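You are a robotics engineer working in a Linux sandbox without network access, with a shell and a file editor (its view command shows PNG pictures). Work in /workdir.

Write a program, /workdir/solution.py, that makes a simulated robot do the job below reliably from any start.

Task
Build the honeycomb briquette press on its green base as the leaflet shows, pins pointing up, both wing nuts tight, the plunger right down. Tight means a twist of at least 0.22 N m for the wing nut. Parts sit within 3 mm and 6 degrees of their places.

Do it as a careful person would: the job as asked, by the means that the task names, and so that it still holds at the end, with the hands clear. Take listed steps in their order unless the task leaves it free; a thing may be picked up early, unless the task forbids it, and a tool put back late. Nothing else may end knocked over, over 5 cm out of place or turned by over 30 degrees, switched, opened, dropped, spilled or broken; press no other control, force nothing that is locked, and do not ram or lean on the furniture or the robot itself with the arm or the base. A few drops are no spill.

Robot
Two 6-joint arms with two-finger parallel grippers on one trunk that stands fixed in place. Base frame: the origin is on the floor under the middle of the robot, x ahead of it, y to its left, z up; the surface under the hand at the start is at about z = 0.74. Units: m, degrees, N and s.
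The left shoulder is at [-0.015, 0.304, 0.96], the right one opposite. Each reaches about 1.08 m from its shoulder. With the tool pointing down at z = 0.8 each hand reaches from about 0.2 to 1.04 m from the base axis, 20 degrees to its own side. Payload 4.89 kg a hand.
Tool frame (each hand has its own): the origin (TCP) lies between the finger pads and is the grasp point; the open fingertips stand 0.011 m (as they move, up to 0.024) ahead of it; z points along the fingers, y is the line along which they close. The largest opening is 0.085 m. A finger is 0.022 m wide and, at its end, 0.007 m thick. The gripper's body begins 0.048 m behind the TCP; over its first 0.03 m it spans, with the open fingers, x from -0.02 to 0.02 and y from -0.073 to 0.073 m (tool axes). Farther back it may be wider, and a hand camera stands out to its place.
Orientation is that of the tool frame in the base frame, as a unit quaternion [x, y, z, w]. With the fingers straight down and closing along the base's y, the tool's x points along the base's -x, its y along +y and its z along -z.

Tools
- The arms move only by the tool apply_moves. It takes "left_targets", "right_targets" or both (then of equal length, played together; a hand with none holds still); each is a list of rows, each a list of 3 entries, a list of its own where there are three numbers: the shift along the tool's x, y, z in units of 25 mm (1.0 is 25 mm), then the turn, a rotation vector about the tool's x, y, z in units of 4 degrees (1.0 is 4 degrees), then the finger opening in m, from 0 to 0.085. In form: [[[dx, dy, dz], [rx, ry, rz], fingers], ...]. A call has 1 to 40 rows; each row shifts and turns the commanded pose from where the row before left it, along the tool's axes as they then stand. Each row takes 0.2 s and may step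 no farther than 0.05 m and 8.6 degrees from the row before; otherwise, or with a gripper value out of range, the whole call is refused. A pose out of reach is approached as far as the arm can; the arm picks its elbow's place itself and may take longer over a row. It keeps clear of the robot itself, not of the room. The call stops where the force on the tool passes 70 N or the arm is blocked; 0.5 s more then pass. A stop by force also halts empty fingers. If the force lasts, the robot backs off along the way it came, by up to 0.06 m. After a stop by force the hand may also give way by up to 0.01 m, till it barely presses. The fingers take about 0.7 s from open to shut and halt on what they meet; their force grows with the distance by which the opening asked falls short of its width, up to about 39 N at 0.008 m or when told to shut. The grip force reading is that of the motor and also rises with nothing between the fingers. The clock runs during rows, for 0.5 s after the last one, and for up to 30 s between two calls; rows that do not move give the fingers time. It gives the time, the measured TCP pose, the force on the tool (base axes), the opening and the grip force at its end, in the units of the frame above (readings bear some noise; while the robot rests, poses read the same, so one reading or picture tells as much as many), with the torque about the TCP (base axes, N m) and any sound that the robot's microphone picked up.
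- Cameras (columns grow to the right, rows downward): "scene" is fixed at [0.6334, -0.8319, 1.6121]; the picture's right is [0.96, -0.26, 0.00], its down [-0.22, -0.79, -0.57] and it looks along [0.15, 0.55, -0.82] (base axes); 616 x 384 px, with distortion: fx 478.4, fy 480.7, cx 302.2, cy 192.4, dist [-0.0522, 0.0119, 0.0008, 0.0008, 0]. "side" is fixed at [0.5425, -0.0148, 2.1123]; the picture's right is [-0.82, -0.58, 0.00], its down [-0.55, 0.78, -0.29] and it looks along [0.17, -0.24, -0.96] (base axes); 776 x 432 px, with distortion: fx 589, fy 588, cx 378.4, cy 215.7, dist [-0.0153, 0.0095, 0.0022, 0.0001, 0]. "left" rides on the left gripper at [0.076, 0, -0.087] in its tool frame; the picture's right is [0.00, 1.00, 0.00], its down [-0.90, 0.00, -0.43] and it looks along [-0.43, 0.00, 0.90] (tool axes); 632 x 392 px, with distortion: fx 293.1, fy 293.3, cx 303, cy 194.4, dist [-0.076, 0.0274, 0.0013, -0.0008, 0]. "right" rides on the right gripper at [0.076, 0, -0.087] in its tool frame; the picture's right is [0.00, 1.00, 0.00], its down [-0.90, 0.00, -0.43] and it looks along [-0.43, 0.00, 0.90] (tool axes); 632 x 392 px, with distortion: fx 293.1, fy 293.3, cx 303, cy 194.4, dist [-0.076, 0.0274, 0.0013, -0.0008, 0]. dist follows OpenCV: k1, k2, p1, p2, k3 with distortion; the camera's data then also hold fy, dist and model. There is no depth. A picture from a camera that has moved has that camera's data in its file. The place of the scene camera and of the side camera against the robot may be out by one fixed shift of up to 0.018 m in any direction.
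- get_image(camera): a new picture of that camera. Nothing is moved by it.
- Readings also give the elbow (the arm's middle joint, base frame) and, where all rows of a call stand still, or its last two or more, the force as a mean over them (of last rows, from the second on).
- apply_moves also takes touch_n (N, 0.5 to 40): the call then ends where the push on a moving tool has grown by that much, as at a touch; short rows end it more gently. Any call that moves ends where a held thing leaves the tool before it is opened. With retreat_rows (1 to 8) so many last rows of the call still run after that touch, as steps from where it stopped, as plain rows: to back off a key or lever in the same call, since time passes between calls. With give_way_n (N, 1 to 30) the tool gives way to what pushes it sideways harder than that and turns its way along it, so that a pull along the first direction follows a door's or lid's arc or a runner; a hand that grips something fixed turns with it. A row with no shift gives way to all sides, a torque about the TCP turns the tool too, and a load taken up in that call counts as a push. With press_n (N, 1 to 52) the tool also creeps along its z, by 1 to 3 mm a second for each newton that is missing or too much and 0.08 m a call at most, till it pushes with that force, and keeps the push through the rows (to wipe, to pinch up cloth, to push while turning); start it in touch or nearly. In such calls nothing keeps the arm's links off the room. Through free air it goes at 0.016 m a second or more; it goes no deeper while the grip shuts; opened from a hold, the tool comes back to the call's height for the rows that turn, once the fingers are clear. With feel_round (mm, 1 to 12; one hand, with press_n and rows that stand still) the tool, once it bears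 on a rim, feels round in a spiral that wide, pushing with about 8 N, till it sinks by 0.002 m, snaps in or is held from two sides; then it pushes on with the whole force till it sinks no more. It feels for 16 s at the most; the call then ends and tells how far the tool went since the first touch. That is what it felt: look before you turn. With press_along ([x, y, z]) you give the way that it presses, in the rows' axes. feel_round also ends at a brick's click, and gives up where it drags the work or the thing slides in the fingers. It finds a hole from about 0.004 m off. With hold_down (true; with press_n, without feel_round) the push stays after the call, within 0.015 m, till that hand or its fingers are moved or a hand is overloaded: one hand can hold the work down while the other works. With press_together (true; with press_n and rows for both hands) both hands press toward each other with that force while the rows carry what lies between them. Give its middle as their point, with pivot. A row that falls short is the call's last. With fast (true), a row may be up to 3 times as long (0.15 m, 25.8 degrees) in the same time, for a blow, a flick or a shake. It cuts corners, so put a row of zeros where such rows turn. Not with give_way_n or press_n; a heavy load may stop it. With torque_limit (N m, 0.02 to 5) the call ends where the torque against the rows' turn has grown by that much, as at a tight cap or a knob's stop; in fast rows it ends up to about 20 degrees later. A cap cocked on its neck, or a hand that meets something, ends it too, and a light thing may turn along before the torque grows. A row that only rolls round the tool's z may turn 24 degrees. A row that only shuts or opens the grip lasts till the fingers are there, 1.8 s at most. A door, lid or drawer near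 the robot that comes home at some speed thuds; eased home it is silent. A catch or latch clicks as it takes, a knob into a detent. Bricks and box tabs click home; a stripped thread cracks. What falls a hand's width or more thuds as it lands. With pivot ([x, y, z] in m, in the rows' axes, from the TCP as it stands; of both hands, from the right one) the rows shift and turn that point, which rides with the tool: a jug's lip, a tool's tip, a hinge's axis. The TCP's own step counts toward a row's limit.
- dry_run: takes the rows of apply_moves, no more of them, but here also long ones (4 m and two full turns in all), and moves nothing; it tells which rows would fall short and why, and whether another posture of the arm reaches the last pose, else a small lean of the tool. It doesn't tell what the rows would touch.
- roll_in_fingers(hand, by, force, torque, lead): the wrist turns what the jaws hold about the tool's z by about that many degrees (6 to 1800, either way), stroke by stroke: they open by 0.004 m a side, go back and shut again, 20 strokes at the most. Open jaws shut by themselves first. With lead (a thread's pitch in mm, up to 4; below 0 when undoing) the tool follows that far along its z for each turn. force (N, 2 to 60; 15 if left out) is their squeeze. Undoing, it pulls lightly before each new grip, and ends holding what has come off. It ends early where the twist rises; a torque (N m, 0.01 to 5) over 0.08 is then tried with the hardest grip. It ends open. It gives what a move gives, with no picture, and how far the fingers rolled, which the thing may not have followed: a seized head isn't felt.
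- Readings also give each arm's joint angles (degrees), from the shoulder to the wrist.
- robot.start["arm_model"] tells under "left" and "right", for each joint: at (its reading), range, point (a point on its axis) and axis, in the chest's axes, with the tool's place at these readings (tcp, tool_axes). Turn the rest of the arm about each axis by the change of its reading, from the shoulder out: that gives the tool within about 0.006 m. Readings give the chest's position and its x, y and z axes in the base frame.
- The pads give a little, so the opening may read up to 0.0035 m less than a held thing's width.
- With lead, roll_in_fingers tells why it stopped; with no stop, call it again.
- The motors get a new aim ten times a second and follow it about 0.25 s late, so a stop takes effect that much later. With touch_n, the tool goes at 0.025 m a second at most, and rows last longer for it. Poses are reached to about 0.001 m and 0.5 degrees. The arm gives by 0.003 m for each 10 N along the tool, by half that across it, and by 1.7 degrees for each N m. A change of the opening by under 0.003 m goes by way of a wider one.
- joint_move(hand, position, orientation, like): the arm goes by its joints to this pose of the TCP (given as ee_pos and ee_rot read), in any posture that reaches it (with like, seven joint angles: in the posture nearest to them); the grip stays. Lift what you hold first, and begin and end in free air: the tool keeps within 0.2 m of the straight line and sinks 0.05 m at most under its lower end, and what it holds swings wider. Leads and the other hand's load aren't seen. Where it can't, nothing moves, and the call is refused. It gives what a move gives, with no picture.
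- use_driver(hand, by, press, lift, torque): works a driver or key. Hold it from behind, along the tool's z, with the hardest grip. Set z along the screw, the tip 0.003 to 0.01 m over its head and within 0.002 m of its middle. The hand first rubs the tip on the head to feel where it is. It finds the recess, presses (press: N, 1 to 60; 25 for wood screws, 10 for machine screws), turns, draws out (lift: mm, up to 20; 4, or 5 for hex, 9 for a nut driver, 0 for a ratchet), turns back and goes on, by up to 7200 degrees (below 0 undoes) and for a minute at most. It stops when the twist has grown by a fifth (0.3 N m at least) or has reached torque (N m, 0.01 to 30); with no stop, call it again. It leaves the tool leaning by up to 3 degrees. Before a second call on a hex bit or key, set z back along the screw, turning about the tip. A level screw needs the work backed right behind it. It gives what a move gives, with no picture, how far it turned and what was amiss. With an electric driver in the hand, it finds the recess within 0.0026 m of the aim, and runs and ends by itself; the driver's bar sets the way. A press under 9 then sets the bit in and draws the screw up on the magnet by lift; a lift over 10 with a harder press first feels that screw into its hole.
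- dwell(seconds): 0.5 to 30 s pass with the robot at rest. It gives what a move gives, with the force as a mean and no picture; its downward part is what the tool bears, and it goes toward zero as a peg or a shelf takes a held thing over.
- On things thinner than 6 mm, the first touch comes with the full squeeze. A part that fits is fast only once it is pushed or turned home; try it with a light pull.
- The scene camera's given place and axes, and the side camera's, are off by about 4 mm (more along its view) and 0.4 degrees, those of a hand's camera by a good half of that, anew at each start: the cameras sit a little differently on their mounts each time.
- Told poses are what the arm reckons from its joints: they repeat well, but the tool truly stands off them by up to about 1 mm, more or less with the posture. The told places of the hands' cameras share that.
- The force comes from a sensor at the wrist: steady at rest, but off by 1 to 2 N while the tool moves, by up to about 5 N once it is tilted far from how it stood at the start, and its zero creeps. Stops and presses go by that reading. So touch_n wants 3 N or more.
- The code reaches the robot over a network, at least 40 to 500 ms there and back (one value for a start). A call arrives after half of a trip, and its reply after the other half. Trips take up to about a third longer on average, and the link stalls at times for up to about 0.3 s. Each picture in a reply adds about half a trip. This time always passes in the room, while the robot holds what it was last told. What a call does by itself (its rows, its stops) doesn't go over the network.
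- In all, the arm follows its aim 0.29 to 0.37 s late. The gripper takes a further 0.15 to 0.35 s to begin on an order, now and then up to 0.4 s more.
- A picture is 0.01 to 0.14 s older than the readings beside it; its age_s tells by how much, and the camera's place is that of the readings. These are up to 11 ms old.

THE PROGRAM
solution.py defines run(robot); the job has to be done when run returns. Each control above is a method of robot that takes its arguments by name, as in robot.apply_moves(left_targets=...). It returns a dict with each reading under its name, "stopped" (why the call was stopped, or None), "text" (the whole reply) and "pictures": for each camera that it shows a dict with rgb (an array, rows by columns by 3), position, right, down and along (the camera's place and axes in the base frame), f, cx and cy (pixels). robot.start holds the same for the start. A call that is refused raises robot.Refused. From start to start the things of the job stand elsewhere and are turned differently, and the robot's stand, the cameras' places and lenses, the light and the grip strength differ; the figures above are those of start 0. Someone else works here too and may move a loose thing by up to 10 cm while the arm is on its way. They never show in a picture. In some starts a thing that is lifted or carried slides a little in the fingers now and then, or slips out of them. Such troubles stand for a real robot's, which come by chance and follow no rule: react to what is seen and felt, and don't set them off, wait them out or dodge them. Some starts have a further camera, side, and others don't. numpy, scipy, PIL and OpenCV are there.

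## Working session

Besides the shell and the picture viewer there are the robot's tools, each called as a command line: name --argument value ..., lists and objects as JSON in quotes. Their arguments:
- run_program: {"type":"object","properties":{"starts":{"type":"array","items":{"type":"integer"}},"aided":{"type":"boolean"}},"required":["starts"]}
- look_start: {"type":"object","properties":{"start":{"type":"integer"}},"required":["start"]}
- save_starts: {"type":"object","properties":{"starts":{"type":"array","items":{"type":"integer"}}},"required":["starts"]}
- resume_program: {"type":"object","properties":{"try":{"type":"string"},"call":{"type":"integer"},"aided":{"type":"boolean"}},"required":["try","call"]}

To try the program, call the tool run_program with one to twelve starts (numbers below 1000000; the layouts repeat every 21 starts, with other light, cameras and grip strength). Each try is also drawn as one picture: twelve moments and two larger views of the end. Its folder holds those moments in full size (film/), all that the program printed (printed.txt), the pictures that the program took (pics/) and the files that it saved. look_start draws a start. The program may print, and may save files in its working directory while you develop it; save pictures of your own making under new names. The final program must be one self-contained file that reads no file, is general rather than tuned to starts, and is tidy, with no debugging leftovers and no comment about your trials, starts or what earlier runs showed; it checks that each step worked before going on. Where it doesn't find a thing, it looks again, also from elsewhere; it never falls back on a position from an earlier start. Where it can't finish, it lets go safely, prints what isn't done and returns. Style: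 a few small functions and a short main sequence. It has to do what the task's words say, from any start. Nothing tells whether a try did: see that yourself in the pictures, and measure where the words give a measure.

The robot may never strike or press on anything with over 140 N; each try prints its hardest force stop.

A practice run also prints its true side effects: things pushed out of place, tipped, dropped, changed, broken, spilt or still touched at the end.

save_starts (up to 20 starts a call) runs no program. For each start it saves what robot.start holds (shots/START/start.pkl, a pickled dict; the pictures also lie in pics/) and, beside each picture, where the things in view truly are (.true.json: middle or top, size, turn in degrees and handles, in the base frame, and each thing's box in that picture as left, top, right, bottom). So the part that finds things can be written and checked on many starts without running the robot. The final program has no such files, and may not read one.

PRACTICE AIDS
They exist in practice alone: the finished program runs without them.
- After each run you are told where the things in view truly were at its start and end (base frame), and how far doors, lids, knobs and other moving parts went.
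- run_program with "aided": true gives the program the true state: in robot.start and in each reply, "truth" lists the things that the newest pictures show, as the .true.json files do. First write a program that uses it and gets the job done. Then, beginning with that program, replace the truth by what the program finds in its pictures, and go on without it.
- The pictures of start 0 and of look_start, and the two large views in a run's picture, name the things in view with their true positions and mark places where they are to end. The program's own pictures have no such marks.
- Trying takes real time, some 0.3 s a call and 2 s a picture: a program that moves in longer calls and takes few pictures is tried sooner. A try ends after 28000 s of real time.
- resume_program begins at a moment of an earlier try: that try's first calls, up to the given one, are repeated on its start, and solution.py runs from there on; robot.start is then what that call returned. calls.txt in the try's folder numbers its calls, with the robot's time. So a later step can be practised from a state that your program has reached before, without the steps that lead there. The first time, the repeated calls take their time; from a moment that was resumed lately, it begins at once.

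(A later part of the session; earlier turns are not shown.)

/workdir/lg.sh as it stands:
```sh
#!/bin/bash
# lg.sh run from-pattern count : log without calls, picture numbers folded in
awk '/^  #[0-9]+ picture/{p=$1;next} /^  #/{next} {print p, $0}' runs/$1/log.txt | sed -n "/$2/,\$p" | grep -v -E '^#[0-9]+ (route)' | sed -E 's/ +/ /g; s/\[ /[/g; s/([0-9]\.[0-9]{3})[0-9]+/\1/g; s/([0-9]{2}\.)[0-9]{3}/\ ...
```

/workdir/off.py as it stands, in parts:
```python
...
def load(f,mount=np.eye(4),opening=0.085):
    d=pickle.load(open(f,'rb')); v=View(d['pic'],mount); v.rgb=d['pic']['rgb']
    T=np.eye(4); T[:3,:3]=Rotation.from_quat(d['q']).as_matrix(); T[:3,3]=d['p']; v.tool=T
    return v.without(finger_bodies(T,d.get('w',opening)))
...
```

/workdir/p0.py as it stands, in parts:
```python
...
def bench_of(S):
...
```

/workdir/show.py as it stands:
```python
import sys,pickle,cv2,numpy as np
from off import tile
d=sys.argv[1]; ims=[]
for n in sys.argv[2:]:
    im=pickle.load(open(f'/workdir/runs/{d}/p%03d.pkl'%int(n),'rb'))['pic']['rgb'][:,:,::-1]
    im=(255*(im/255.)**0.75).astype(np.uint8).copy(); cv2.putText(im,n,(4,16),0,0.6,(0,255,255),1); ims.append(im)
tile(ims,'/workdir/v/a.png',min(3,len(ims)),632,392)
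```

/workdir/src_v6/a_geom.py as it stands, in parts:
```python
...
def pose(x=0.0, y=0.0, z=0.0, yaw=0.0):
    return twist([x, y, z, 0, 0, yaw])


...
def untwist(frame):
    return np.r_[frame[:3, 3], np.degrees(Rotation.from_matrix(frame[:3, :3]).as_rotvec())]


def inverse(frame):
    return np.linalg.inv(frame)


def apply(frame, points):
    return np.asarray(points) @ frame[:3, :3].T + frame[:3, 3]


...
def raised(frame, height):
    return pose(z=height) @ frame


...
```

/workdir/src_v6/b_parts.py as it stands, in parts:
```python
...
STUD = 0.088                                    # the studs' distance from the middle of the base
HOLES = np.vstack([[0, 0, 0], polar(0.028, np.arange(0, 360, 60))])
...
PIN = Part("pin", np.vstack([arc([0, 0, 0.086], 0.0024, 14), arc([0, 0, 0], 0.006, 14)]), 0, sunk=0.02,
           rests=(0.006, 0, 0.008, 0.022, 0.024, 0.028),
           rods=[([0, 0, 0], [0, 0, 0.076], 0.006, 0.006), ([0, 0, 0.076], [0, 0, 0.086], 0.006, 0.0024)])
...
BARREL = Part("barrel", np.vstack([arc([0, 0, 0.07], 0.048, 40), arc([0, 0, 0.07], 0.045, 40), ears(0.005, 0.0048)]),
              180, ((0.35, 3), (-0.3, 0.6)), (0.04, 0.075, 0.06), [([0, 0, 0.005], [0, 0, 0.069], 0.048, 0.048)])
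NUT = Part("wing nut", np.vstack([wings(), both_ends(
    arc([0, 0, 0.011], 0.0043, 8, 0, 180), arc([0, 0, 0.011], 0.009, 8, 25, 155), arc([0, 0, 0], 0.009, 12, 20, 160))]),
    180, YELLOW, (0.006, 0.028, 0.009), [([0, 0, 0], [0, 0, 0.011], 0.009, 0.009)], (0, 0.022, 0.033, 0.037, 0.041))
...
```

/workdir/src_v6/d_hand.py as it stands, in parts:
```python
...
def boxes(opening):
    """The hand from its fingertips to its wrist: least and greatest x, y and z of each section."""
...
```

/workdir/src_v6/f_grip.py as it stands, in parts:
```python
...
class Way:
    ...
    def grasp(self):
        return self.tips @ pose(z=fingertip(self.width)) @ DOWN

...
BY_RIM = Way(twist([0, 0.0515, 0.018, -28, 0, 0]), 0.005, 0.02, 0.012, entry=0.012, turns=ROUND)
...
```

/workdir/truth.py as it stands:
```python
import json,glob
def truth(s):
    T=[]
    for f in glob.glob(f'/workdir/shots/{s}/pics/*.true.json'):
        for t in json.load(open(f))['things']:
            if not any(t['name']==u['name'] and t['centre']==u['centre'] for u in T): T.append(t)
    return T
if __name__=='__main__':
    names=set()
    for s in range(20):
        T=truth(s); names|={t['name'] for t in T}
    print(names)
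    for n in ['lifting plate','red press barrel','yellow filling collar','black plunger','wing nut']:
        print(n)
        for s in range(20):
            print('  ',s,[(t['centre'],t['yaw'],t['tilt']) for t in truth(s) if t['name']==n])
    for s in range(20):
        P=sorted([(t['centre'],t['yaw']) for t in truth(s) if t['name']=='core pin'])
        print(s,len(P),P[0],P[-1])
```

```bash
cd /workdir; sed -n 432,760p runs/020_start22/log.txt | grep -v -E '^  #[0-9]+ apply' | awk '/^  #[0-9]+ picture/{p=$1;next} {print p, $0}' | sed -E 's/ +/ /g; s/\[ /[/g' | cut -c1-210; cat runs/020_start22/printed.txt | tail -30
```

```text
#347 spot wing nut [0.42 0.4 0.37 0.37] 0.41 [0.9091 -0.2771 0.7737 -11.8427 -1.2475 -162.0918] tilt 8 -> [0.9104 -0.277 0.7731 0. 0. 17.7515]
#363 spot wing nut [0.49 0.48 0.46 0.39] 0.45 [0.9111 -0.2758 0.7731 2.5122 4.2155 -163.1924] tilt 3 -> [0.9103 -0.277 0.7731 0. 0. 17.7043]
#363 take wing nut [0.9103 -0.277 0.7731 0. 0. 17.7043] margin 0.0018 lean 0 way [0. 0. 0.0165 0. 0. 0. ]
#368 relook wing nut [0.5162] [0.5 -0.1 0.0 | 0.0 0.0 -1.4]
#368 tight 0 dz 0.6
#382 placed wing nut [0.2531] [0.5 0.2 0.1 | 0.7 0.7 0.9]
#382 take wing nut [0.8904 -0.4095 0.7401 0. 0. -58.9412] margin 0.0052 lean 0 way [0. 0. 0.0165 0. 0. 0. ]
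#387 relook wing nut [-0.0232] [1.6 -4.6 0.0 | 0.0 0.0 -3.1]
#387 TROUBLE wing nut it is no longer there
#405 spot wing nut [0.49 0.34 0.28 0.21] 0.45 [0.8905 -0.4101 0.7395 2.4332 1.8659 119.6116] tilt 3 -> [0.8904 -0.4096 0.7401 0. 0. -59.2259]
#405 take wing nut [0.8904 -0.4096 0.7401 0. 0. -59.2259] margin 0.0051 lean 0 way [0. 0. 0.0165 0. 0. 0. ]
#410 relook wing nut [-0.021] [2.0 -4.3 -0.0 | 0.0 0.0 -3.3]
#410 TROUBLE wing nut it is no longer there
#428 spot wing nut [0.43 0.29 0.26 0.21] 0.39 [0.8904 -0.4099 0.7395 2.8429 1.4755 119.4463] tilt 3 -> [0.8904 -0.4095 0.7401 0. 0. -59.3001]
#444 spot wing nut [0.57 0.45 0.37 0.32] 0.52 [0.8902 -0.409 0.7393 0.9508 0.65 -58.4483] tilt 1 -> [0.8905 -0.4096 0.7401 0. 0. -59.1504]
#444 take wing nut [0.8905 -0.4096 0.7401 0. 0. -59.1504] margin 0.0052 lean 0 way [0. 0. 0.0165 0. 0. 0. ]
#449 relook wing nut [0.0187] [-4.4 0.2 0.0 | 0.0 0.0 -3.5]
#449 TROUBLE wing nut it is no longer there
#467 spot wing nut [0.37 0.33 0.29 0.21] 0.36 [0.9018 -0.4192 0.7645 -104.9204 48.363 78.5225] tilt 102 -> [0.8903 -0.4096 0.7401 0. 0. -58.9014]
#483 spot wing nut [0.51 0.46 0.35 0.33] 0.46 [0.8904 -0.409 0.7401 0.6276 0.3223 -58.0319] tilt 1 -> [0.8904 -0.4095 0.7401 0. 0. -59.3692]
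#483 take wing nut [0.8904 -0.4095 0.7401 0. 0. -59.3692] margin 0.0050 lean 0 way [0. 0. 0.0165 0. 0. 0. ]
#488 relook wing nut [-0.0337] [2.1 -0.3 0.0 | 0.0 0.0 -1.7]
#488 TROUBLE wing nut it is no longer there
#506 spot wing nut [0.35 0.31 0.28 0.2 ] 0.36 [0.8816 -0.4222 0.7628 -76.9717 -86.0741 -100.653 ] tilt 94 -> [0.8816 -0.4222 0.7628 -76.9717 -86.0741 -100.653 ]
#522 spot wing nut [0.45 0.44 0.36 0.33] 0.47 [0.5969 -0.6066 0.7474 -1.5948 46.1255 50.235 ] tilt 45 -> [0.5969 -0.6066 0.7474 -1.5948 46.1255 50.235 ]
#538 spot wing nut [0.4 0.39 0.33 0.29] 0.44 [0.8816 -0.3931 0.7584 64.2385 61.0649 -61.7389] tilt 83 -> [0.8816 -0.3931 0.7584 64.2385 61.0649 -61.7389]
#538 free seat -0.0002888383247314774 [0.7468 -0.4738 0.7482 -20.806 45.7351 92.4634]
#538 take wing nut [0.5969 -0.6066 0.7474 -1.5948 46.1255 50.235 ] margin -0.0011 lean 32 way [-0.0001 0.0003 0.0105 -42.8788 30.024 103.5185]
#538 TROUBLE wing nut the fingers met something
#561 spot wing nut [0.26 0.24 0.23 0.22] 0.35 [0.5874 -0.5846 0.7692 -58.936 110.3415 53.4068] tilt 117 -> [0.5874 -0.5846 0.7692 -58.936 110.3415 53.4068]
#577 spot wing nut [0.33 0.33 0.31 0.31] 0.43 [0.8851 -0.4243 0.7634 -59.2363 -100.6333 -93.3838] tilt 98 -> [0.8851 -0.4243 0.7634 -59.2363 -100.6333 -93.3838]
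#593 spot wing nut [0.37 0.37 0.35 0.35] 0.43 [0.877 -0.3989 0.7625 37.8453 93.4917 -42.3864] tilt 98 -> [0.877 -0.3989 0.7625 37.8453 93.4917 -42.3864]
#593 shove wing nut 0.003599664650240541 [0.9088 -0.3837 0.7683 170.7404 -56.9888 0. ] [0.8715 -0.4333 0.7683 170.7404 -56.9888 0. ]
#613 spot wing nut [0.65 0.39 0.33 0.23] 0.6 [0.8613 -0.4434 0.7395 -0.6954 -2.6124 -58.1896] tilt 3 -> [0.8608 -0.4427 0.7401 0. 0. -59.4477]
#613 take wing nut [0.8608 -0.4427 0.7401 0. 0. -59.4477] margin 0.0077 lean 0 way [0. 0. 0.0165 0. 0. 0. ]
#618 relook wing nut [0.5923] [0.0 0.3 0.0 | 0.0 0.0 -0.9]
#618 easiest wing nut [0.7859 -0.4013 0.7731 0. 0. 41.474 ] margin 0.0021 roll 51
#618 route wing nut foot 0.813 14
wing nut: the nut binds before it is down
wing nut: it slipped out of the fingers
wing nut: it is no longer there
wing nut: it is no longer there
wing nut: it is no longer there
wing nut: it is no longer there
wing nut: the fingers met something
```

```bash
cd /workdir; for s in 20 21 22 23 24 25 26 27; do echo "== $s"; grep -A9 'in hand wing nut' runs/020_start$s/log.txt | grep -E 'lowered|felt' | cut -c1-120; done; ls runs/020_start22 | grep -v pkl
```

```text
== 20
lowered [0.3 0.0 7.6 | -0.2 0.2 0.1] [ 0.2 -0.7  1.6] [0.15 0.04 0.  ]
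lowered [0.2 -1.0 7.6 | -0.0 -0.2 0.1] [ 2.4 -1.8  1.9] [0.05 0.01 0.01]
== 21
lowered [0.2 -0.2 7.8 | 0.1 -0.2 -0.2] [ 0.  -0.3 -0.3] [-0.04 -0.02  0.01]
lowered [-0.7 -0.1 7.5 | 0.1 0.1 0.0] [ 0.  -0.3  0. ] [ 0.01 -0.05  0.  ]
== 22
lowered [-0.3 0.4 -2.2 | -0.0 -0.0 0.1] [0.1 0.5 1.5] [-0.07  0.01  0.02]
lowered [-0.9 -0.0 10.0 | -0.2 -0.1 -0.1] [-0.3 -0.2  0.4] [-0.01 -0.02  0.02]
lowered [-0.2 -0.1 8.0 | -0.0 0.1 -0.0] [0.8 0.9 0. ] [-0.13  0.1   0.  ]
== 23
lowered [0.6 -0.2 -2.1 | -0.2 -0.1 0.2] [0.1 0.2 1.5] [-0.02  0.02  0.02]
lowered [-0.1 -0.7 16.9 | 0.1 -0.0 -0.2] [0.2 0.3 1.6] [-0.04  0.08  0.  ]
felt [-0.9 1.2 9.6 | -0.1 -0.1 -0.2] [1.  0.7 1.3]
lowered [0.2 0.4 7.7 | -0.3 -0.1 -0.1] [-0.3  0.8  1.3] [-0.05  0.    0.02]
== 24
lowered [-0.1 0.0 -2.2 | 0.0 0.0 0.2] [-0.5  0.5  0.4] [-0.08 -0.1   0.  ]
lowered [-1.4 -0.1 9.9 | -0.2 0.3 -0.1] [-0.9 -0.8  1.2] [ 0.03 -0.03  0.  ]
lowered [0.2 0.4 7.7 | 0.0 -0.2 -0.1] [ 0.1 -0.2  0.6] [0.05 0.01 0.  ]
== 25
lowered [0.3 0.6 7.6 | -0.1 -0.2 -0.0] [-0.2  0.2  0.5] [ 0.07 -0.04  0.  ]
lowered [0.1 0.2 7.6 | 0.1 -0.2 -0.2] [-0.6 -0.2  1.1] [ 0.02 -0.11  0.  ]
== 26
lowered [-0.4 -0.2 -2.2 | -0.2 0.1 -0.0] [-0.3  0.1  1.4] [-0.05 -0.05  0.  ]
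lowered [-1.4 -0.5 9.8 | 0.1 0.4 0.2] [-3.5 -2.   1.1] [-0.02 -0.05 -0.01]
lowered [-0.0 -0.1 7.4 | 0.0 0.1 -0.2] [-0.1  0.1  1. ] [ 0.   -0.09 -0.02]
== 27
lowered [-0.4 -0.3 14.7 | 0.1 0.0 -0.1] [0.1 0.6 1. ] [-0.06 -0.02 -0.01]
felt [0.4 1.1 7.3 | -0.3 -0.2 -0.1] [1.8 1.2 1. ]
lowered [-0.4 0.6 7.3 | 0.0 -0.2 -0.1] [-1.   1.2  0.4] [-0.19 -0.07  0.  ]
calls.txt
film
film.png
log.txt
pics
printed.txt
solution.py
```

```bash
cd /workdir; python3 show.py 020_start22 387 410 618; grep -n 'take wing' runs/020_start22/log.txt | cut -c1-150
```

```text
28:take wing nut [ 0.9481 -0.333   0.7401  0.      0.     36.8995] margin 0.0014 lean 0 way [  0.      -0.007    0.0155   0.       0.     -90.    ]
319:take wing nut [ 0.9471 -0.3816  0.7422  0.      0.     14.9633] margin 0.0105 lean 0 way [0.     0.     0.0165 0.     0.     0.    ]
418:take wing nut [ 0.9102 -0.2768  0.7771  0.      0.     19.3352] margin 0.0058 lean 0 way [0.     0.     0.0165 0.     0.     0.    ]
465:take wing nut [ 0.9103 -0.277   0.7731  0.      0.     17.7043] margin 0.0018 lean 0 way [0.     0.     0.0165 0.     0.     0.    ]
488:take wing nut [  0.8904  -0.4095   0.7401   0.       0.     -58.9412] margin 0.0052 lean 0 way [0.     0.     0.0165 0.     0.     0.    ]
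515:take wing nut [  0.8904  -0.4096   0.7401   0.       0.     -59.2259] margin 0.0051 lean 0 way [0.     0.     0.0165 0.     0.     0.    ]
559:take wing nut [  0.8905  -0.4096   0.7401   0.       0.     -59.1504] margin 0.0052 lean 0 way [0.     0.     0.0165 0.     0.     0.    ]
603:take wing nut [  0.8904  -0.4095   0.7401   0.       0.     -59.3692] margin 0.0050 lean 0 way [0.     0.     0.0165 0.     0.     0.    ]
665:take wing nut [ 0.5969 -0.6066  0.7474 -1.5948 46.1255 50.235 ] margin -0.0011 lean 32 way [ -0.0001   0.0003   0.0105 -42.8788  30.024  103.5185]
747:take wing nut [  0.8608  -0.4427   0.7401   0.       0.     -59.4477] margin 0.0077 lean 0 way [0.     0.     0.0165 0.     0.     0.    ]
```

View /workdir/v/a.png

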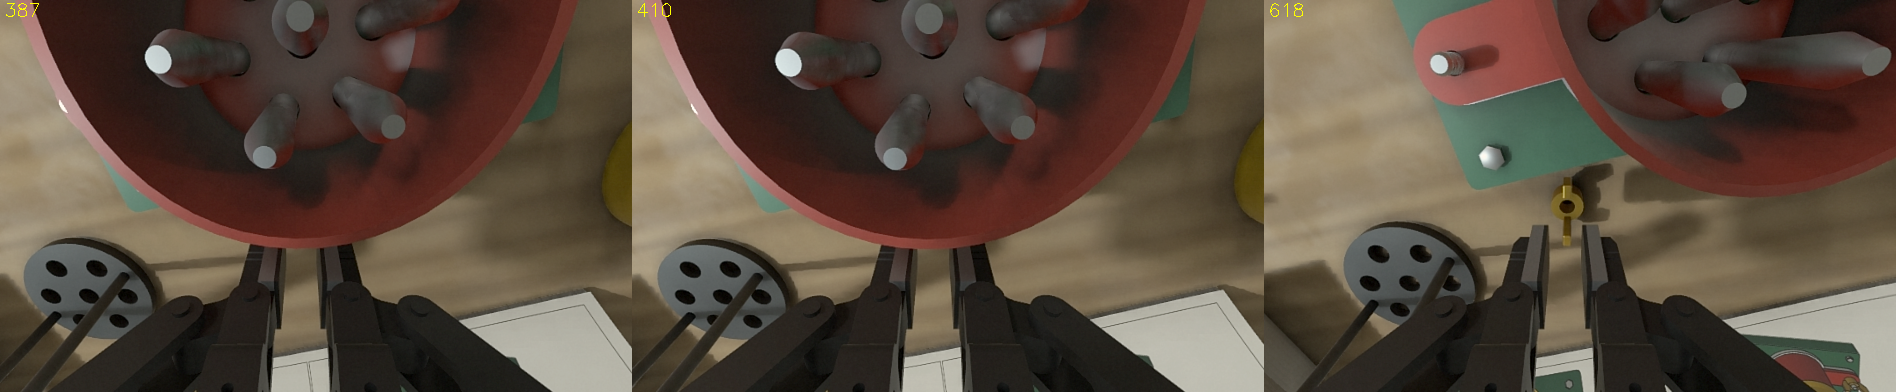

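```bash
cd /workdir; grep -n 'spot collar' runs/020_start2[34]/log.txt | head -3;  sed -n 452,625p runs/020_start23/log.txt | awk '/^  #[0-9]+ picture/{p=$1;next} /w 0.08[45]/{next} {print p, $0}' | sed -E 's/ +/ /g; s/\[ /[/g' | cut -c1-200 | head -90
```

```text
runs/020_start23/log.txt:22:spot collar 0.8334959584717347 [ 1.0164 -0.3304  0.7405  0.      0.      0.2117]
runs/020_start23/log.txt:482:spot collar [0.82 0.25 0.2  0.19] 0.8 [  1.0224  -0.3263   0.731    2.4512  -1.6225 112.978 ] tilt 2 -> [ 1.0163 -0.3303  0.7405  0.      0.      0.225 ]
runs/020_start23/log.txt:510:spot collar [0.76 0.27 0.2  0.19] 0.8 [  1.0223  -0.3261   0.7311   2.178   -0.5897 149.6884] tilt 2 -> [  1.0223  -0.3261   0.7311   2.178   -0.5897 149.6884]
 #349 apply 7 t845.7 [0.7511, -0.4365, 0.8655] F [0.4, 0.4, 0.2] T [-0.03, 0.09, 0.0] w 0.01 0.1 q6 -20.1 
#350 placed wing nut [0.5474] [0.8 0.3 -1.1 | -0.1 -1.5 2.4]
#350 take collar [1.0164 -0.3304 0.7405 0. 0. 105.2117] margin 0.0055 lean 28 way [0. 0.0515 0.018 -28. 0. 0. ]
#350 #351 apply 23 t851.6 [0.9421, -0.3497, 0.8177] F [0.6, 1.3, 1.0] T [-0.19, 0.18, -0.03] w 0.02 0.1 q6 -110.1 
#350 #352 apply 2 t852.8 [0.9427, -0.3507, 0.8144] F [0.8, 1.0, 0.9] T [-0.15, 0.19, -0.01] w 0.02 0.0 q6 -110.1 
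#350 #353 apply 2 t853.9 [0.9426, -0.3505, 0.8121] F [0.7, 1.0, 4.2] T [-0.18, 0.45, 0.0] w 0.02 0.7 q6 -110.1 
#350 #354 apply 2 t855.1 [0.9423, -0.3505, 0.8105] F [1.9, 1.2, 12.8] T [-0.28, 1.22, -0.01] w 0.0204 1.9 q6 -110.2 
#355 relook collar [0.7684] [2.9 0.1 0.0 | 0.0 0.0 0.1]
#355 #356 apply 10 {'touch_n': 8} t856.7 [0.943, -0.3505, 0.8096] F [1.3, 1.2, 3.4] T [-0.16, 0.41, -0.02] w 0.02 0.2 q6 -110.2 stopped in row 2 (right hand): TOUCH
#355 TROUBLE collar the fingers met something
#355 #357 apply 2 t858.1 [0.9431, -0.3505, 0.8099] F [0.6, 0.9, 0.6] T [-0.14, 0.15, 0.01] w 0.012 0.0 q6 -110.1 
#355 #358 apply 6 t860.1 [0.9217, -0.3574, 0.8546] F [0.6, 1.0, 0.8] T [-0.14, 0.15, -0.01] w 0.012 0.0 q6 -110.8 
#374 spot collar [0.82 0.25 0.2 0.19] 0.8 [1.0224 -0.3263 0.731 2.4512 -1.6225 112.978 ] tilt 2 -> [1.0163 -0.3303 0.7405 0. 0. 0.225 ]
#374 take collar [1.0163 -0.3303 0.7405 0. 0. 105.225 ] margin 0.0054 lean 28 way [0. 0.0515 0.018 -28. 0. 0. ]
#374 #375 apply 18 t919.1 [0.9425, -0.3505, 0.8185] F [0.6, 0.9, 1.3] T [-0.14, 0.2, 0.0] w 0.0196 0.0 q6 -109.8 
#374 #376 apply 2 t920.3 [0.9425, -0.3505, 0.8147] F [0.8, 0.7, 0.5] T [-0.1, 0.16, 0.04] w 0.0196 0.1 q6 -109.8 
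#374 #377 apply 2 t921.5 [0.9421, -0.3504, 0.8123] F [1.3, 1.3, 4.5] T [-0.18, 0.51, -0.01] w 0.02 0.8 q6 -109.8 
#374 #378 apply 2 t922.7 [0.9421, -0.3504, 0.8111] F [2.3, 1.6, 12.6] T [-0.3, 1.21, -0.05] w 0.0204 1.6 q6 -109.7 
#379 relook collar [0.7761] [2.7 0.0 0.0 | 0.0 0.0 0.1]
#379 #380 apply 10 {'touch_n': 8} t924.2 [0.9424, -0.3505, 0.8099] F [1.2, 1.1, 0.7] T [-0.14, 0.21, -0.01] w 0.0196 0.0 q6 -109.8 stopped in row 2 (right hand): TOUCH
#379 TROUBLE collar the fingers met something
#379 #381 apply 2 t926.0 [0.9426, -0.3506, 0.8103] F [1.0, 0.7, 0.9] T [-0.11, 0.21, 0.03] w 0.0116 0.0 q6 -109.7 
#379 #382 apply 7 t928.2 [0.9207, -0.3565, 0.8547] F [0.9, 0.4, 0.3] T [-0.06, 0.17, 0.03] w 0.0116 0.1 q6 -110.4 
#398 spot collar [0.76 0.27 0.2 0.19] 0.8 [1.0223 -0.3261 0.7311 2.178 -0.5897 149.6884] tilt 2 -> [1.0223 -0.3261 0.7311 2.178 -0.5897 149.6884]
#398 take collar [1.0223 -0.3261 0.7311 2.014 -0.0052 119.6922] margin 0.0071 lean 27 way [0. 0.0515 0.018 -28. 0. 0. ]
#398 #399 apply 19 t986.4 [0.9569, -0.3653, 0.8096] F [1.3, 0.4, 0.6] T [-0.11, 0.24, 0.08] w 0.0204 0.0 q6 -125.8 
#398 #400 apply 2 t987.6 [0.9569, -0.3653, 0.8056] F [1.7, 0.9, 1.0] T [-0.17, 0.31, 0.05] w 0.0204 0.0 q6 -125.8 
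#398 #401 apply 2 t988.8 [0.9569, -0.3654, 0.8025] F [1.2, 0.7, 0.7] T [-0.13, 0.24, 0.05] w 0.0204 0.1 q6 -125.8 
#398 #402 apply 2 t990.1 [0.9579, -0.3652, 0.7976] F [1.6, 0.8, 1.1] T [-0.16, 0.3, 0.07] w 0.0204 0.0 q6 -125.7 
#403 relook collar [0.5462] [5.5 -1.7 -0.1 | -0.0 -0.0 -1.5]
#403 #404 apply 9 {'touch_n': 8} t993.1 [0.9667, -0.3514, 0.7713] F [1.5, 0.6, 1.0] T [-0.14, 0.28, 0.06] w 0.0204 0.0 q6 -123.6 
#403 #405 apply 2 t994.9 [0.9667, -0.3513, 0.7715] F [1.7, 1.0, 1.5] T [-0.18, 0.24, 0.06] w 0.0084 23.8 q6 -123.1 
#403 TROUBLE collar the fingers did not close on it properly
#403 #406 apply 2 t996.6 [0.9666, -0.3513, 0.771] F [1.2, 0.7, 0.5] T [-0.13, 0.23, 0.04] w 0.0116 0.1 q6 -123.1 
#403 #407 apply 6 t998.6 [0.947, -0.3627, 0.8159] F [1.6, 1.2, 0.0] T [-0.17, 0.25, 0.01] w 0.0116 0.1 q6 -124.1 
#423 spot collar [0.58 0.25 0.21 0.19] 0.73 [1.0232 -0.323 0.7304 -3.7527 -0.8712 -153.82 ] tilt 3 -> [1.0232 -0.323 0.7304 -3.7527 -0.8712 -153.82 ]
#423 take collar [1.0232 -0.323 0.7304 1.7653 2.8327 116.113 ] margin 0.0054 lean 25 way [0. 0.0515 0.018 -28. 0. 0. ]
#423 #424 apply 19 t1055.9 [0.9571, -0.3561, 0.8123] F [0.9, 1.0, 0.8] T [-0.15, 0.19, 0.01] w 0.02 0.1 q6 -121.7 
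#423 #425 apply 2 t1057.2 [0.957, -0.3559, 0.8081] F [0.9, 0.7, 0.9] T [-0.12, 0.2, 0.03] w 0.02 0.0 q6 -121.7 
#423 #426 apply 2 t1058.4 [0.957, -0.356, 0.8038] F [1.3, 1.0, 0.6] T [-0.17, 0.22, 0.03] w 0.02 0.0 q6 -121.7 
#423 #427 apply 2 t1059.6 [0.9569, -0.356, 0.7998] F [1.2, 0.5, 0.9] T [-0.11, 0.23, 0.05] w 0.02 0.1 q6 -121.7 
#428 relook collar [0.5511] [4.0 0.5 -0.0 | -0.0 0.0 1.0]
#428 #429 apply 9 {'touch_n': 8} t1062.7 [0.9672, -0.347, 0.7734] F [1.2, 0.5, 1.0] T [-0.12, 0.23, 0.05] w 0.02 0.1 q6 -122.1 
#428 #430 apply 2 t1064.3 [0.9672, -0.3469, 0.7727] F [1.2, 0.8, 1.0] T [-0.17, 0.19, 0.04] w 0.008 23.6 q6 -122.1 
#428 TROUBLE collar the fingers did not close on it properly
#428 #431 apply 2 t1065.8 [0.9672, -0.347, 0.7727] F [1.3, 0.8, 0.6] T [-0.14, 0.23, 0.04] w 0.0124 0.1 q6 -122.1 
#428 #432 apply 6 t1067.8 [0.9479, -0.3568, 0.8178] F [1.6, 0.7, 0.1] T [-0.1, 0.25, 0.05] w 0.0124 0.0 q6 -123.0 
#448 spot collar [0.53 0.22 0.19 0.09] 0.63 [1.0338 -0.3195 0.7277 -0.2123 -0.2268 -86.2156] tilt 0 -> [1.0338 -0.3195 0.7277 -0.2123 -0.2268 -86.2156]
#448 take collar [1.0338 -0.3195 0.7277 -0.2622 0.1401 63.784 ] margin -0.0029 lean 28 way [0. 0.0515 0.018 -28. 0. 0. ]
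#448 #449 apply 12 t1124.8 [0.9649, -0.286, 0.805] F [-0.1, 1.4, 1.4] T [-0.12, 0.1, -0.05] w 0.0204 0.0 q6 -63.2 
#448 #450 apply 2 t1126.0 [0.9653, -0.2859, 0.8008] F [-0.3, 1.5, 1.5] T [-0.14, 0.06, -0.05] w 0.0204 0.1 q6 -63.2 
#448 #451 apply 2 t1127.2 [0.9651, -0.2857, 0.7974] F [-0.2, 1.6, 0.9] T [-0.17, 0.03, -0.05] w 0.0204 0.0 q6 -63.2 
#448 #452 apply 2 t1128.4 [0.9653, -0.2856, 0.7934] F [0.1, 0.9, 1.3] T [-0.06, 0.1, -0.02] w 0.0204 0.1 q6 -63.2 
#453 relook collar [0.5267] [-2.4 -0.1 -0.0 | -0.0 -0.0 0.1]
#453 #454 apply 9 {'touch_n': 8} t1131.3 [0.976, -0.2937, 0.7689] F [-2.6, 1.8, 5.3] T [-0.02, 0.06, 0.0] w 0.0204 0.8 q6 -63.8 
#453 #455 apply 2 t1132.9 [0.9763, -0.294, 0.768] F [-0.3, 0.3, 4.1] T [0.01, 0.0, 0.02] w 0.0092 24.0 q6 -63.7 
#453 TROUBLE collar the fingers did not close on it properly
#453 #456 apply 2 t1134.7 [0.9762, -0.294, 0.767] F [-0.4, 1.0, 2.0] T [-0.11, 0.06, -0.05] w 0.012 0.1 q6 -63.8 
#453 #457 apply 6 t1136.7 [0.9557, -0.2834, 0.8112] F [-0.5, 0.7, 1.0] T [-0.07, 0.0, -0.01] w 0.012 0.0 q6 -63.0 
#473 spot collar [0.74 0.25 0.22 0.19] 0.61 [1.0334 -0.3177 0.7313 4.3108 -1.1144 150.9566] tilt 3 -> [1.0294 -0.3207 0.7405 0. 0. 0.1895]
#473 take collar [1.0294 -0.3207 0.7405 0. 0. 120.1895] margin 0.0099 lean 28 way [0. 0.0515 0.018 -28. 0. 0. ]
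#473 #474 apply 19 t1193.8 [0.9631, -0.3601, 0.8173] F [1.0, 1.5, 0.8] T [-0.24, 0.2, -0.02] w 0.02 0.0 q6 -126.1 
#473 #475 apply 2 t1195.0 [0.9626, -0.3591, 0.8146] F [1.0, 1.0, 1.6] T [-0.21, 0.25, 0.03] w 0.02 0.0 q6 -126.1 
#473 #476 apply 2 t1196.1 [0.9627, -0.3591, 0.8108] F [1.1, 0.8, 1.2] T [-0.16, 0.24, 0.04] w 0.02 0.1 q6 -126.1 
#473 #477 apply 2 t1197.3 [0.963, -0.3589, 0.8055] F [1.5, 1.1, 0.8] T [-0.18, 0.27, 0.02] w 0.02 0.1 q6 -126.1 
#478 relook collar [0.7769] [3.1 -0.2 0.0 | 0.0 0.0 0.0]
#478 #479 apply 9 {'touch_n': 8} t1200.3 [0.9735, -0.3493, 0.7795] F [1.0, 0.5, 1.0] T [-0.11, 0.22, 0.04] w 0.02 0.2 q6 -125.3 
#478 #480 apply 2 t1201.9 [0.9736, -0.3494, 0.7798] F [1.5, 0.8, 1.7] T [-0.11, 0.25, 0.02] w 0.006 23.0 q6 -125.3 
#478 easiest collar [0.8142 -0.375 0.8285 0. 0. 14.8244] margin 0.0089 roll 9
#478 #481 apply 5 t1203.8 [0.9734, -0.3493, 0.7942] F [1.2, 0.9, -0.3] T [-0.15, 0.24, 0.01] w 0.006 22.5 q6 -125.3 
#478 route collar foot 0.868 15
#478 #482 apply 20 t1208.7 [0.7986, -0.3134, 0.8964] F [-1.0, 0.2, 0.3] T [0.09, -0.12, 0.04] w 0.006 23.2 q6 -9.3 
#483 in hand collar [0.74 0.47 0.2 0.12] [-1.0 -0.2 0.6 | -0.2 -0.1 -0.3] w 0.006 grip [0.00018, -0.03705, 0.06429, 0.11399, 174.60334, -43.61183]
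#483 #484 apply 4 {'touch_n': 6} t1210.7 [0.7975, -0.3138, 0.8923] F [-0.8, 0.7, -0.1] T [0.03, -0.11, 0.03] w 0.006 22.7 q6 -8.6 
#483 #485 apply 4 {'touch_n': 6} t1212.3 [0.7973, -0.3139, 0.8885] F [-0.9, 0.6, 0.3] T [0.06, -0.12, 0.04] w 0.006 22.6 q6 -8.7 
#483 #486 apply 4 {'touch_n': 6} t1214.0 [0.7975, -0.3137, 0.8838] F [-1.4, 0.5, 0.6] T [0.11, -0.17, 0.07] w 0.006 22.2 q6 -8.7 
#483 #487 apply 25 {'touch_n': 6} t1218.8 [0.7977, -0.314, 0.8675] F [-1.0, 0.8, 1.7] T [-0.02, -0.18, 0.05] w 0.006 22.7 q6 -8.8 stopped in row 20 (right hand): TOUCH
#483 lowered [0.3 -0.1 -0.8 | 0.1 0.1 -0.0] [-1. 0.8 1.7] [-0.02 -0.18 0.05]
#483 #488 apply 2 t1220.3 [0.7977, -0.314, 0.8675] F [-1.2, 0.9, 0.7] T [-0.04, -0.15, 0.05] w 0.012 0.1 q6 -8.8 
#483 #489 apply 7 t1222.5 [0.7915, -0.2914, 0.9118] F [-1.4, 0.6, 0.2] T [-0.02, -0.2, 0.05] w 0.012 0.1 q6 -6.8 
#490 placed collar [0.8764] [0.4 -1.0 -1.9 | -0.1 -0.1 0.0]
#490 take plunger [0.7111 -0.595 0.7405 0. 0. 133.0436] margin 0.0150 lean 0 way [0. 0. 0.117 0. 0. 90. ]
#490 #491 apply 26 t1228.9 [0.7104, -0.5941, 0.9232] F [0.1, 0.9, 0.8] T [-0.12, 0.04, -0.01] w 0.04 0.1 q6 110.6 
#490 #492 apply 2 t1230.1 [0.711, -0.5952, 0.919] F [0.4, 0.3, 0.3] T [-0.03, 0.07, -0.03] w 0.04 0.0 q6 110.5 
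#490 #493 apply 2 t1231.3 [0.7109, -0.5952, 0.9151] F [0.6, 0.2, 0.9] T [-0.02, 0.1, -0.02] w 0.04 0.0 q6 110.5 
```

```bash
cd /workdir; ./lg.sh 020_start26 'plunger gap' 14; ls shots | tr '\n' ' '; cat p0.py; python3 - <<'E'
import json,glob
d=json.load(open(glob.glob('/workdir/shots/2/pics/*side*.true.json')[0])) if glob.glob('/workdir/shots/2/pics/*side*.true.json') else json.load(open(glob.glob('/workdir/shots/2/pics/*scene*.true.json')[0]))
print(str(d)[:1500])
E
```

```text
#229 plunger gap -0.001
#229 take plunger [0.830 -0.530 0.742 0. 0. 125.] margin 0.015 lean 0 way [0. 0. 0.117 0. 0. 90. ]
#240 relook plunger [0.067] [-3.2 4.7 0.0 | 0.0 0.0 4.1]
#240 TROUBLE plunger it is no longer there
#258 spot plunger [0.72 0.05 -0.01] 0.67 [0.752 -0.522 0.739 0.145 -1.077 123.] tilt 1 -> [0.752 -0.521 0.742 0. 0. -57.]
#258 take plunger [0.752 -0.521 0.742 0. 0. 122.] margin 0.015 lean 0 way [0. 0. 0.117 0. 0. 90. ]
#263 relook plunger [0.657] [0.3 -0.3 0.0 | 0.0 0.0 -0.2]
#263 easiest plunger [0.658 -0.425 0.742 -0. -0. -155.] margin 0.015 roll -52
#268 in hand plunger [0.71 0.55 0.4 0.34] [0.1 -0.2 -0.1 | -0.0 -0.1 0.2] w 0.021 grip [0.000, -0.000, 0.140, 127., -127., 0.157]
#268 lowered [-0.3 0.1 -0.2 | 0.1 -0.0 -0.0] [-0.8 0.3 -1.5] [-0.04 -0.18 0.01]
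#275 placed plunger [0.493] [0.0 0.1 -0.8 | 0.1 -0.1 0.0]
#275 take wing nut [0.947 -0.381 0.744 0. 0. -44.] margin 0.010 lean 0 way [0. 0. 0.016 0. 0. 0. ]
#280 relook wing nut [0.538] [-0.4 0.0 0.0 | 0.0 0.0 1.0]
#280 easiest wing nut [0.910 -0.276 0.775 0. 0. 49.] margin 0.001 roll 49
0 1 10 11 12 13 14 15 16 17 18 19 2 3 4 5 6 7 8 9 # plan-only bench from the true layout
import pickle,glob,sys,time
for f in sorted(glob.glob('/workdir/src/*.py')): exec(compile(open(f).read(),f,'exec'))
np.set_printoptions(precision=3,suppress=True,linewidth=170)
from truth import truth
LOG=[]
def log(*a): LOG.append(a)
def mm(T): return untwist(T)
BASES=np.array([(0.778,-0.410),(0.813,-0.375),(0.849,-0.339)])
def bench_of(S):
    T=truth(S); b=Bench.__new__(Bench)
    b.base=pickle.load(open('bases.pkl','rb'))[S]; b.table=raised(b.base,-0.022)
    def at(t,d=0): return pose(*t['centre'][:2],t['foot_top_z'][0],t['yaw']+d)
    N={'lifting plate':PLATE,'red press barrel':BARREL,'yellow filling collar':COLLAR,'black plunger':PLUNGER,'wing nut':NUT,'core pin':PIN}
    b.things=[Thing(p,at(t),False) for n,p in N.items() for t in T if t['name']==n]
    b.plate,b.barrel,b.collar,b.plunger=b.things[:4]; b.nuts=[t for t in b.things if t.part is NUT]; b.pins=[t for t in b.things if t.part is PIN]
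    P=np.array([t.place[:3,3] for t in b.pins]); P=P[P[:,0].argsort()]
    b.rack=pose(*(P[0]+P[-1])[:2]/2,b.table[2,3],heading(P[-1]-P[0]))
    b.fixtures=[apply(b.base,BASE.solid),apply(raised(b.plate.place,-0.006),PLATE.solid),apply(b.rack,RACK.solid)]
    b.plate.place=b.base.copy()
    return b
{'time_s': 0.0, 'things': [{'name': 'lifting plate', 'centre': [0.872, -0.166, 0.757], 'size': [0.206, 0.103, 0.006], 'yaw': -48.0, 'tilt': 0, 'foot_top_z': [0.754, 0.76], 'box': [282, 205, 327, 291]}, {'name': 'core pin', 'centre': [0.724, -0.183, 0.789], 'size': [0.012, 0.012, 0.086], 'yaw': -102.0, 'tilt': 0, 'foot_top_z': [0.746, 0.832], 'box': [354, 275, 361, 282]}, {'name': 'core pin', 'centre': [0.717, -0.214, 0.789], 'size': [0.012, 0.012, 0.086], 'yaw': -102.0, 'tilt': 0, 'foot_top_z': [0.746, 0.832], 'box': [365, 266, 371, 272]}, {'name': 'core pin', 'centre': [0.711, -0.246, 0.789], 'size': [0.012, 0.012, 0.086], 'yaw': -102.0, 'tilt': 0, 'foot_top_z': [0.746, 0.832], 'box': [376, 256, 382, 264]}, {'name': 'core pin', 'centre': [0.704, -0.277, 0.789], 'size': [0.012, 0.012, 0.086], 'yaw': -102.0, 'tilt': 0, 'foot_top_z': [0.746, 0.832], 'box': [387, 247, 393, 255]}, {'name': 'core pin', 'centre': [0.697, -0.308, 0.789], 'size': [0.012, 0.012, 0.086], 'yaw': -102.0, 'tilt': 0, 'foot_top_z': [0.746, 0.832], 'box': [397, 237, 403, 246]}, {'name': 'core pin', 'centre': [0.69, -0.34, 0.789], 'size': [0.012, 0.012, 0.086], 'yaw': -102.0, 'tilt': 0, 'foot_top_z': [0.746, 0.832], 'box': [407, 228, 413, 237]}, {'name': 'core pin', 'centre': [0.683, -0.371, 0.789], 'size': [0.012, 0.012, 0.086], 'yaw': -102.0, 'tilt': 0, 'foot_top_z': [0.746, 0.832], 'box': [416, 219, 424, 228]}, {'name': 'red press barrel', 'centre': [0.607, -0.458, 0.775], 'size': [0.206, 0.096, 0.07], 'ya
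```

```bash
cd /workdir; cat truth.py; cat > q1.py <<'E'
exec(open('p0.py').read())
import collections
D=collections.defaultdict(list)
for S in range(20):
    b=pickle.load(open('bases.pkl','rb'))[S]
    for t in truth(S):
        D[t['name']].append(apply(inverse(b),t['centre']))
for k,v in D.items():
    v=np.array(v); r=np.hypot(v[:,0],v[:,1]); print(k,len(v),'r %.3f %.3f'%(r.min(),r.max()),'x',v[:,0].min().round(3),v[:,0].max().round(3),'y',v[:,1].min().round(3),v[:,1].max().round(3))
E
python3 q1.py; python3 show.py 020_start22 508 510 512 514 516 518
```

```text
import json,glob
def truth(s):
    T=[]
    for f in glob.glob(f'/workdir/shots/{s}/pics/*.true.json'):
        for t in json.load(open(f))['things']:
            if not any(t['name']==u['name'] and t['centre']==u['centre'] for u in T): T.append(t)
    return T
if __name__=='__main__':
    names=set()
    for s in range(20):
        T=truth(s); names|={t['name'] for t in T}
    print(names)
    for n in ['lifting plate','red press barrel','yellow filling collar','black plunger','wing nut']:
        print(n)
        for s in range(20):
            print('  ',s,[(t['centre'],t['yaw'],t['tilt']) for t in truth(s) if t['name']==n])
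    for s in range(20):
        P=sorted([(t['centre'],t['yaw']) for t in truth(s) if t['name']=='core pin'])
        print(s,len(P),P[0],P[-1])
lifting plate 20 r 0.181 0.232 x 0.129 0.211 y 0.059 0.127
core pin 140 r 0.121 0.266 x -0.17 0.098 y 0.095 0.209
red press barrel 20 r 0.192 0.286 x -0.273 -0.18 y 0.049 0.118
yellow filling collar 20 r 0.143 0.237 x 0.101 0.209 y -0.146 -0.086
black plunger 20 r 0.178 0.287 x -0.245 -0.134 y -0.154 -0.076
wing nut 40 r 0.072 0.193 x -0.122 0.078 y -0.19 -0.049
red geared roller 14 r 0.430 0.477 x -0.441 -0.39 y 0.18 0.181
white geared roller 20 r 0.393 0.442 x -0.43 -0.379 y 0.103 0.104
roller cradle 4 r 0.409 0.458 x -0.435 -0.384 y 0.142 0.142
yellow guard plate 22 r 0.355 0.357 x -0.356 -0.354 y -0.025 0.025
```

View /workdir/v/a.png

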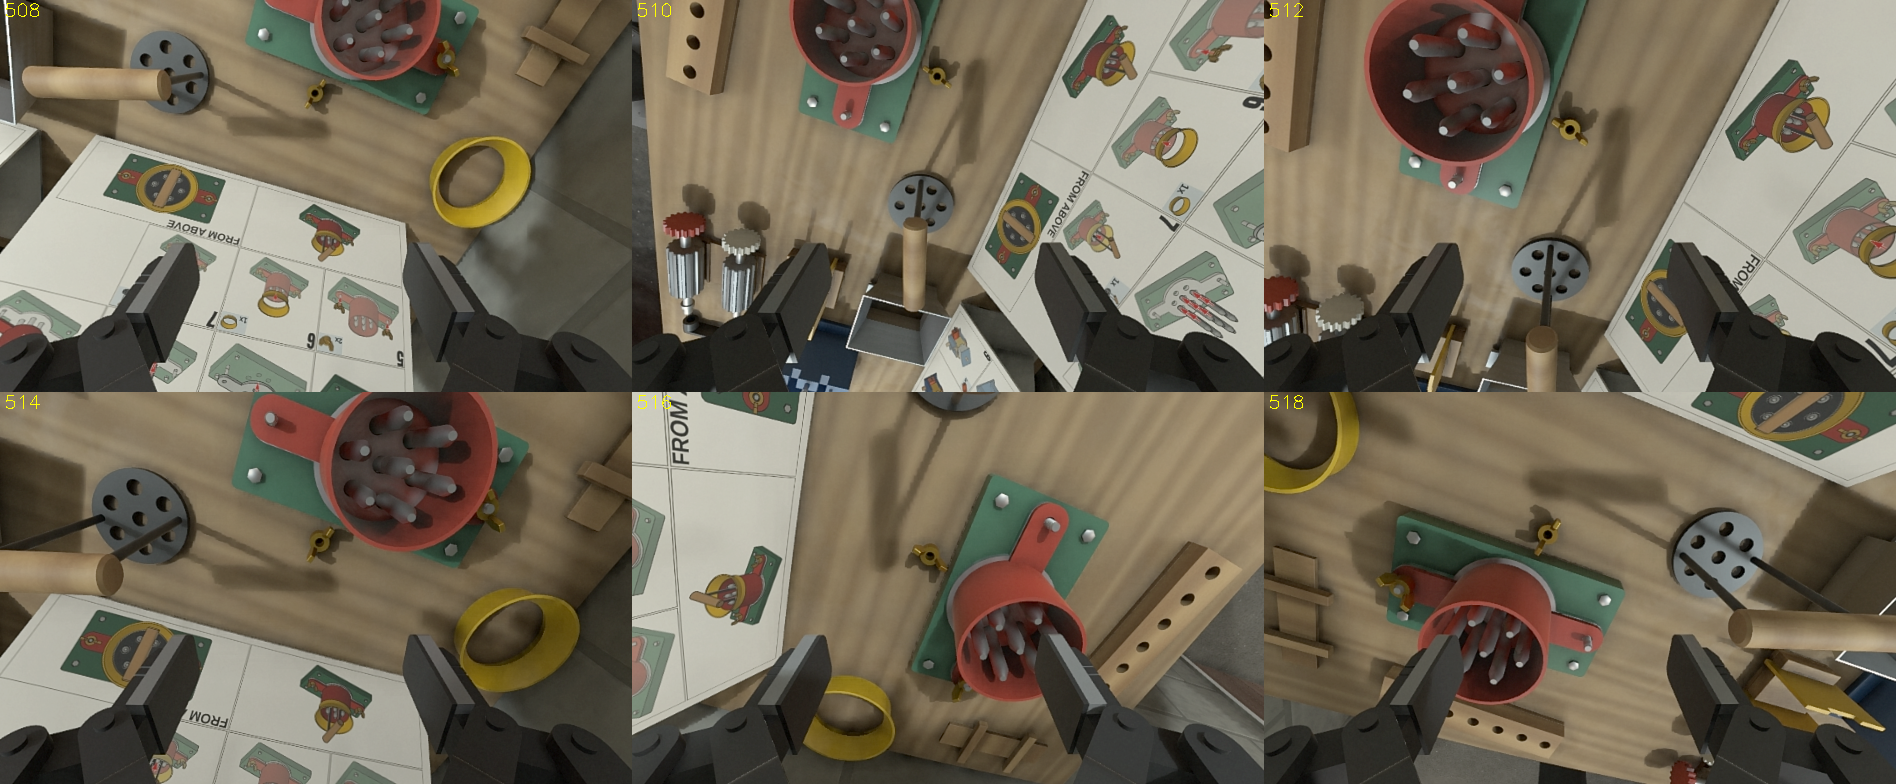

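```bash
cd /workdir; cat > q2.py <<'E'
exec(open('p0.py').read())
b=bench_of(2); print(untwist(b.base), untwist(b.collar.place))
base=pose(0.8142,-0.375,0.7625,44.8)
pts=np.vstack([apply(raised(base,0.006),BARREL.solid)]+[apply(base@pose(*h[:2],-0.014),PIN.solid) for h in HOLES]+[apply(base@pose(s*STUD,0,0.011,y),NUT.solid) for s in (-1,1) for y in (0,45,90,135)])
place=pose(1.0164,-0.3304,0.7405,105.2)
for back in (0,0.03,0.05):
    tool=place@BY_RIM.grasp@pose(z=-back)
    local=apply(inverse(tool),pts)
    print(back,tool[:3,3],[(round(np.maximum(lo-local,local-hi).max(1).min(),4)) for lo,hi in boxes(0.02)])
    k=np.maximum(boxes(0.02)[3][0]-local,local-boxes(0.02)[3][1]).max(1).argmin(); print(local[k],pts[k])
E
python3 q2.py
```

```text
[ 0.813 -0.375  0.762  0.     0.    45.   ] [ 1.015 -0.328  0.74   0.     0.    43.   ]
0 [ 0.956 -0.347  0.78 ] [np.float64(0.0366), np.float64(0.0245), np.float64(0.0131), np.float64(0.0055), np.float64(0.0121), np.float64(0.0563)]
[ 0.017  0.071 -0.088] [ 0.86  -0.39   0.824]
0.03 [ 0.942 -0.351  0.806] [np.float64(0.0275), np.float64(0.0226), np.float64(0.0131), np.float64(-0.0083), np.float64(0.0159), np.float64(0.0778)]
[-0.008  0.057 -0.067] [ 0.861 -0.364  0.839]
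0.05 [ 0.933 -0.353  0.824] [np.float64(0.0255), np.float64(0.0226), np.float64(0.0111), np.float64(-0.0083), np.float64(0.029), np.float64(0.0978)]
[-0.008  0.057 -0.047] [ 0.861 -0.364  0.839]
```

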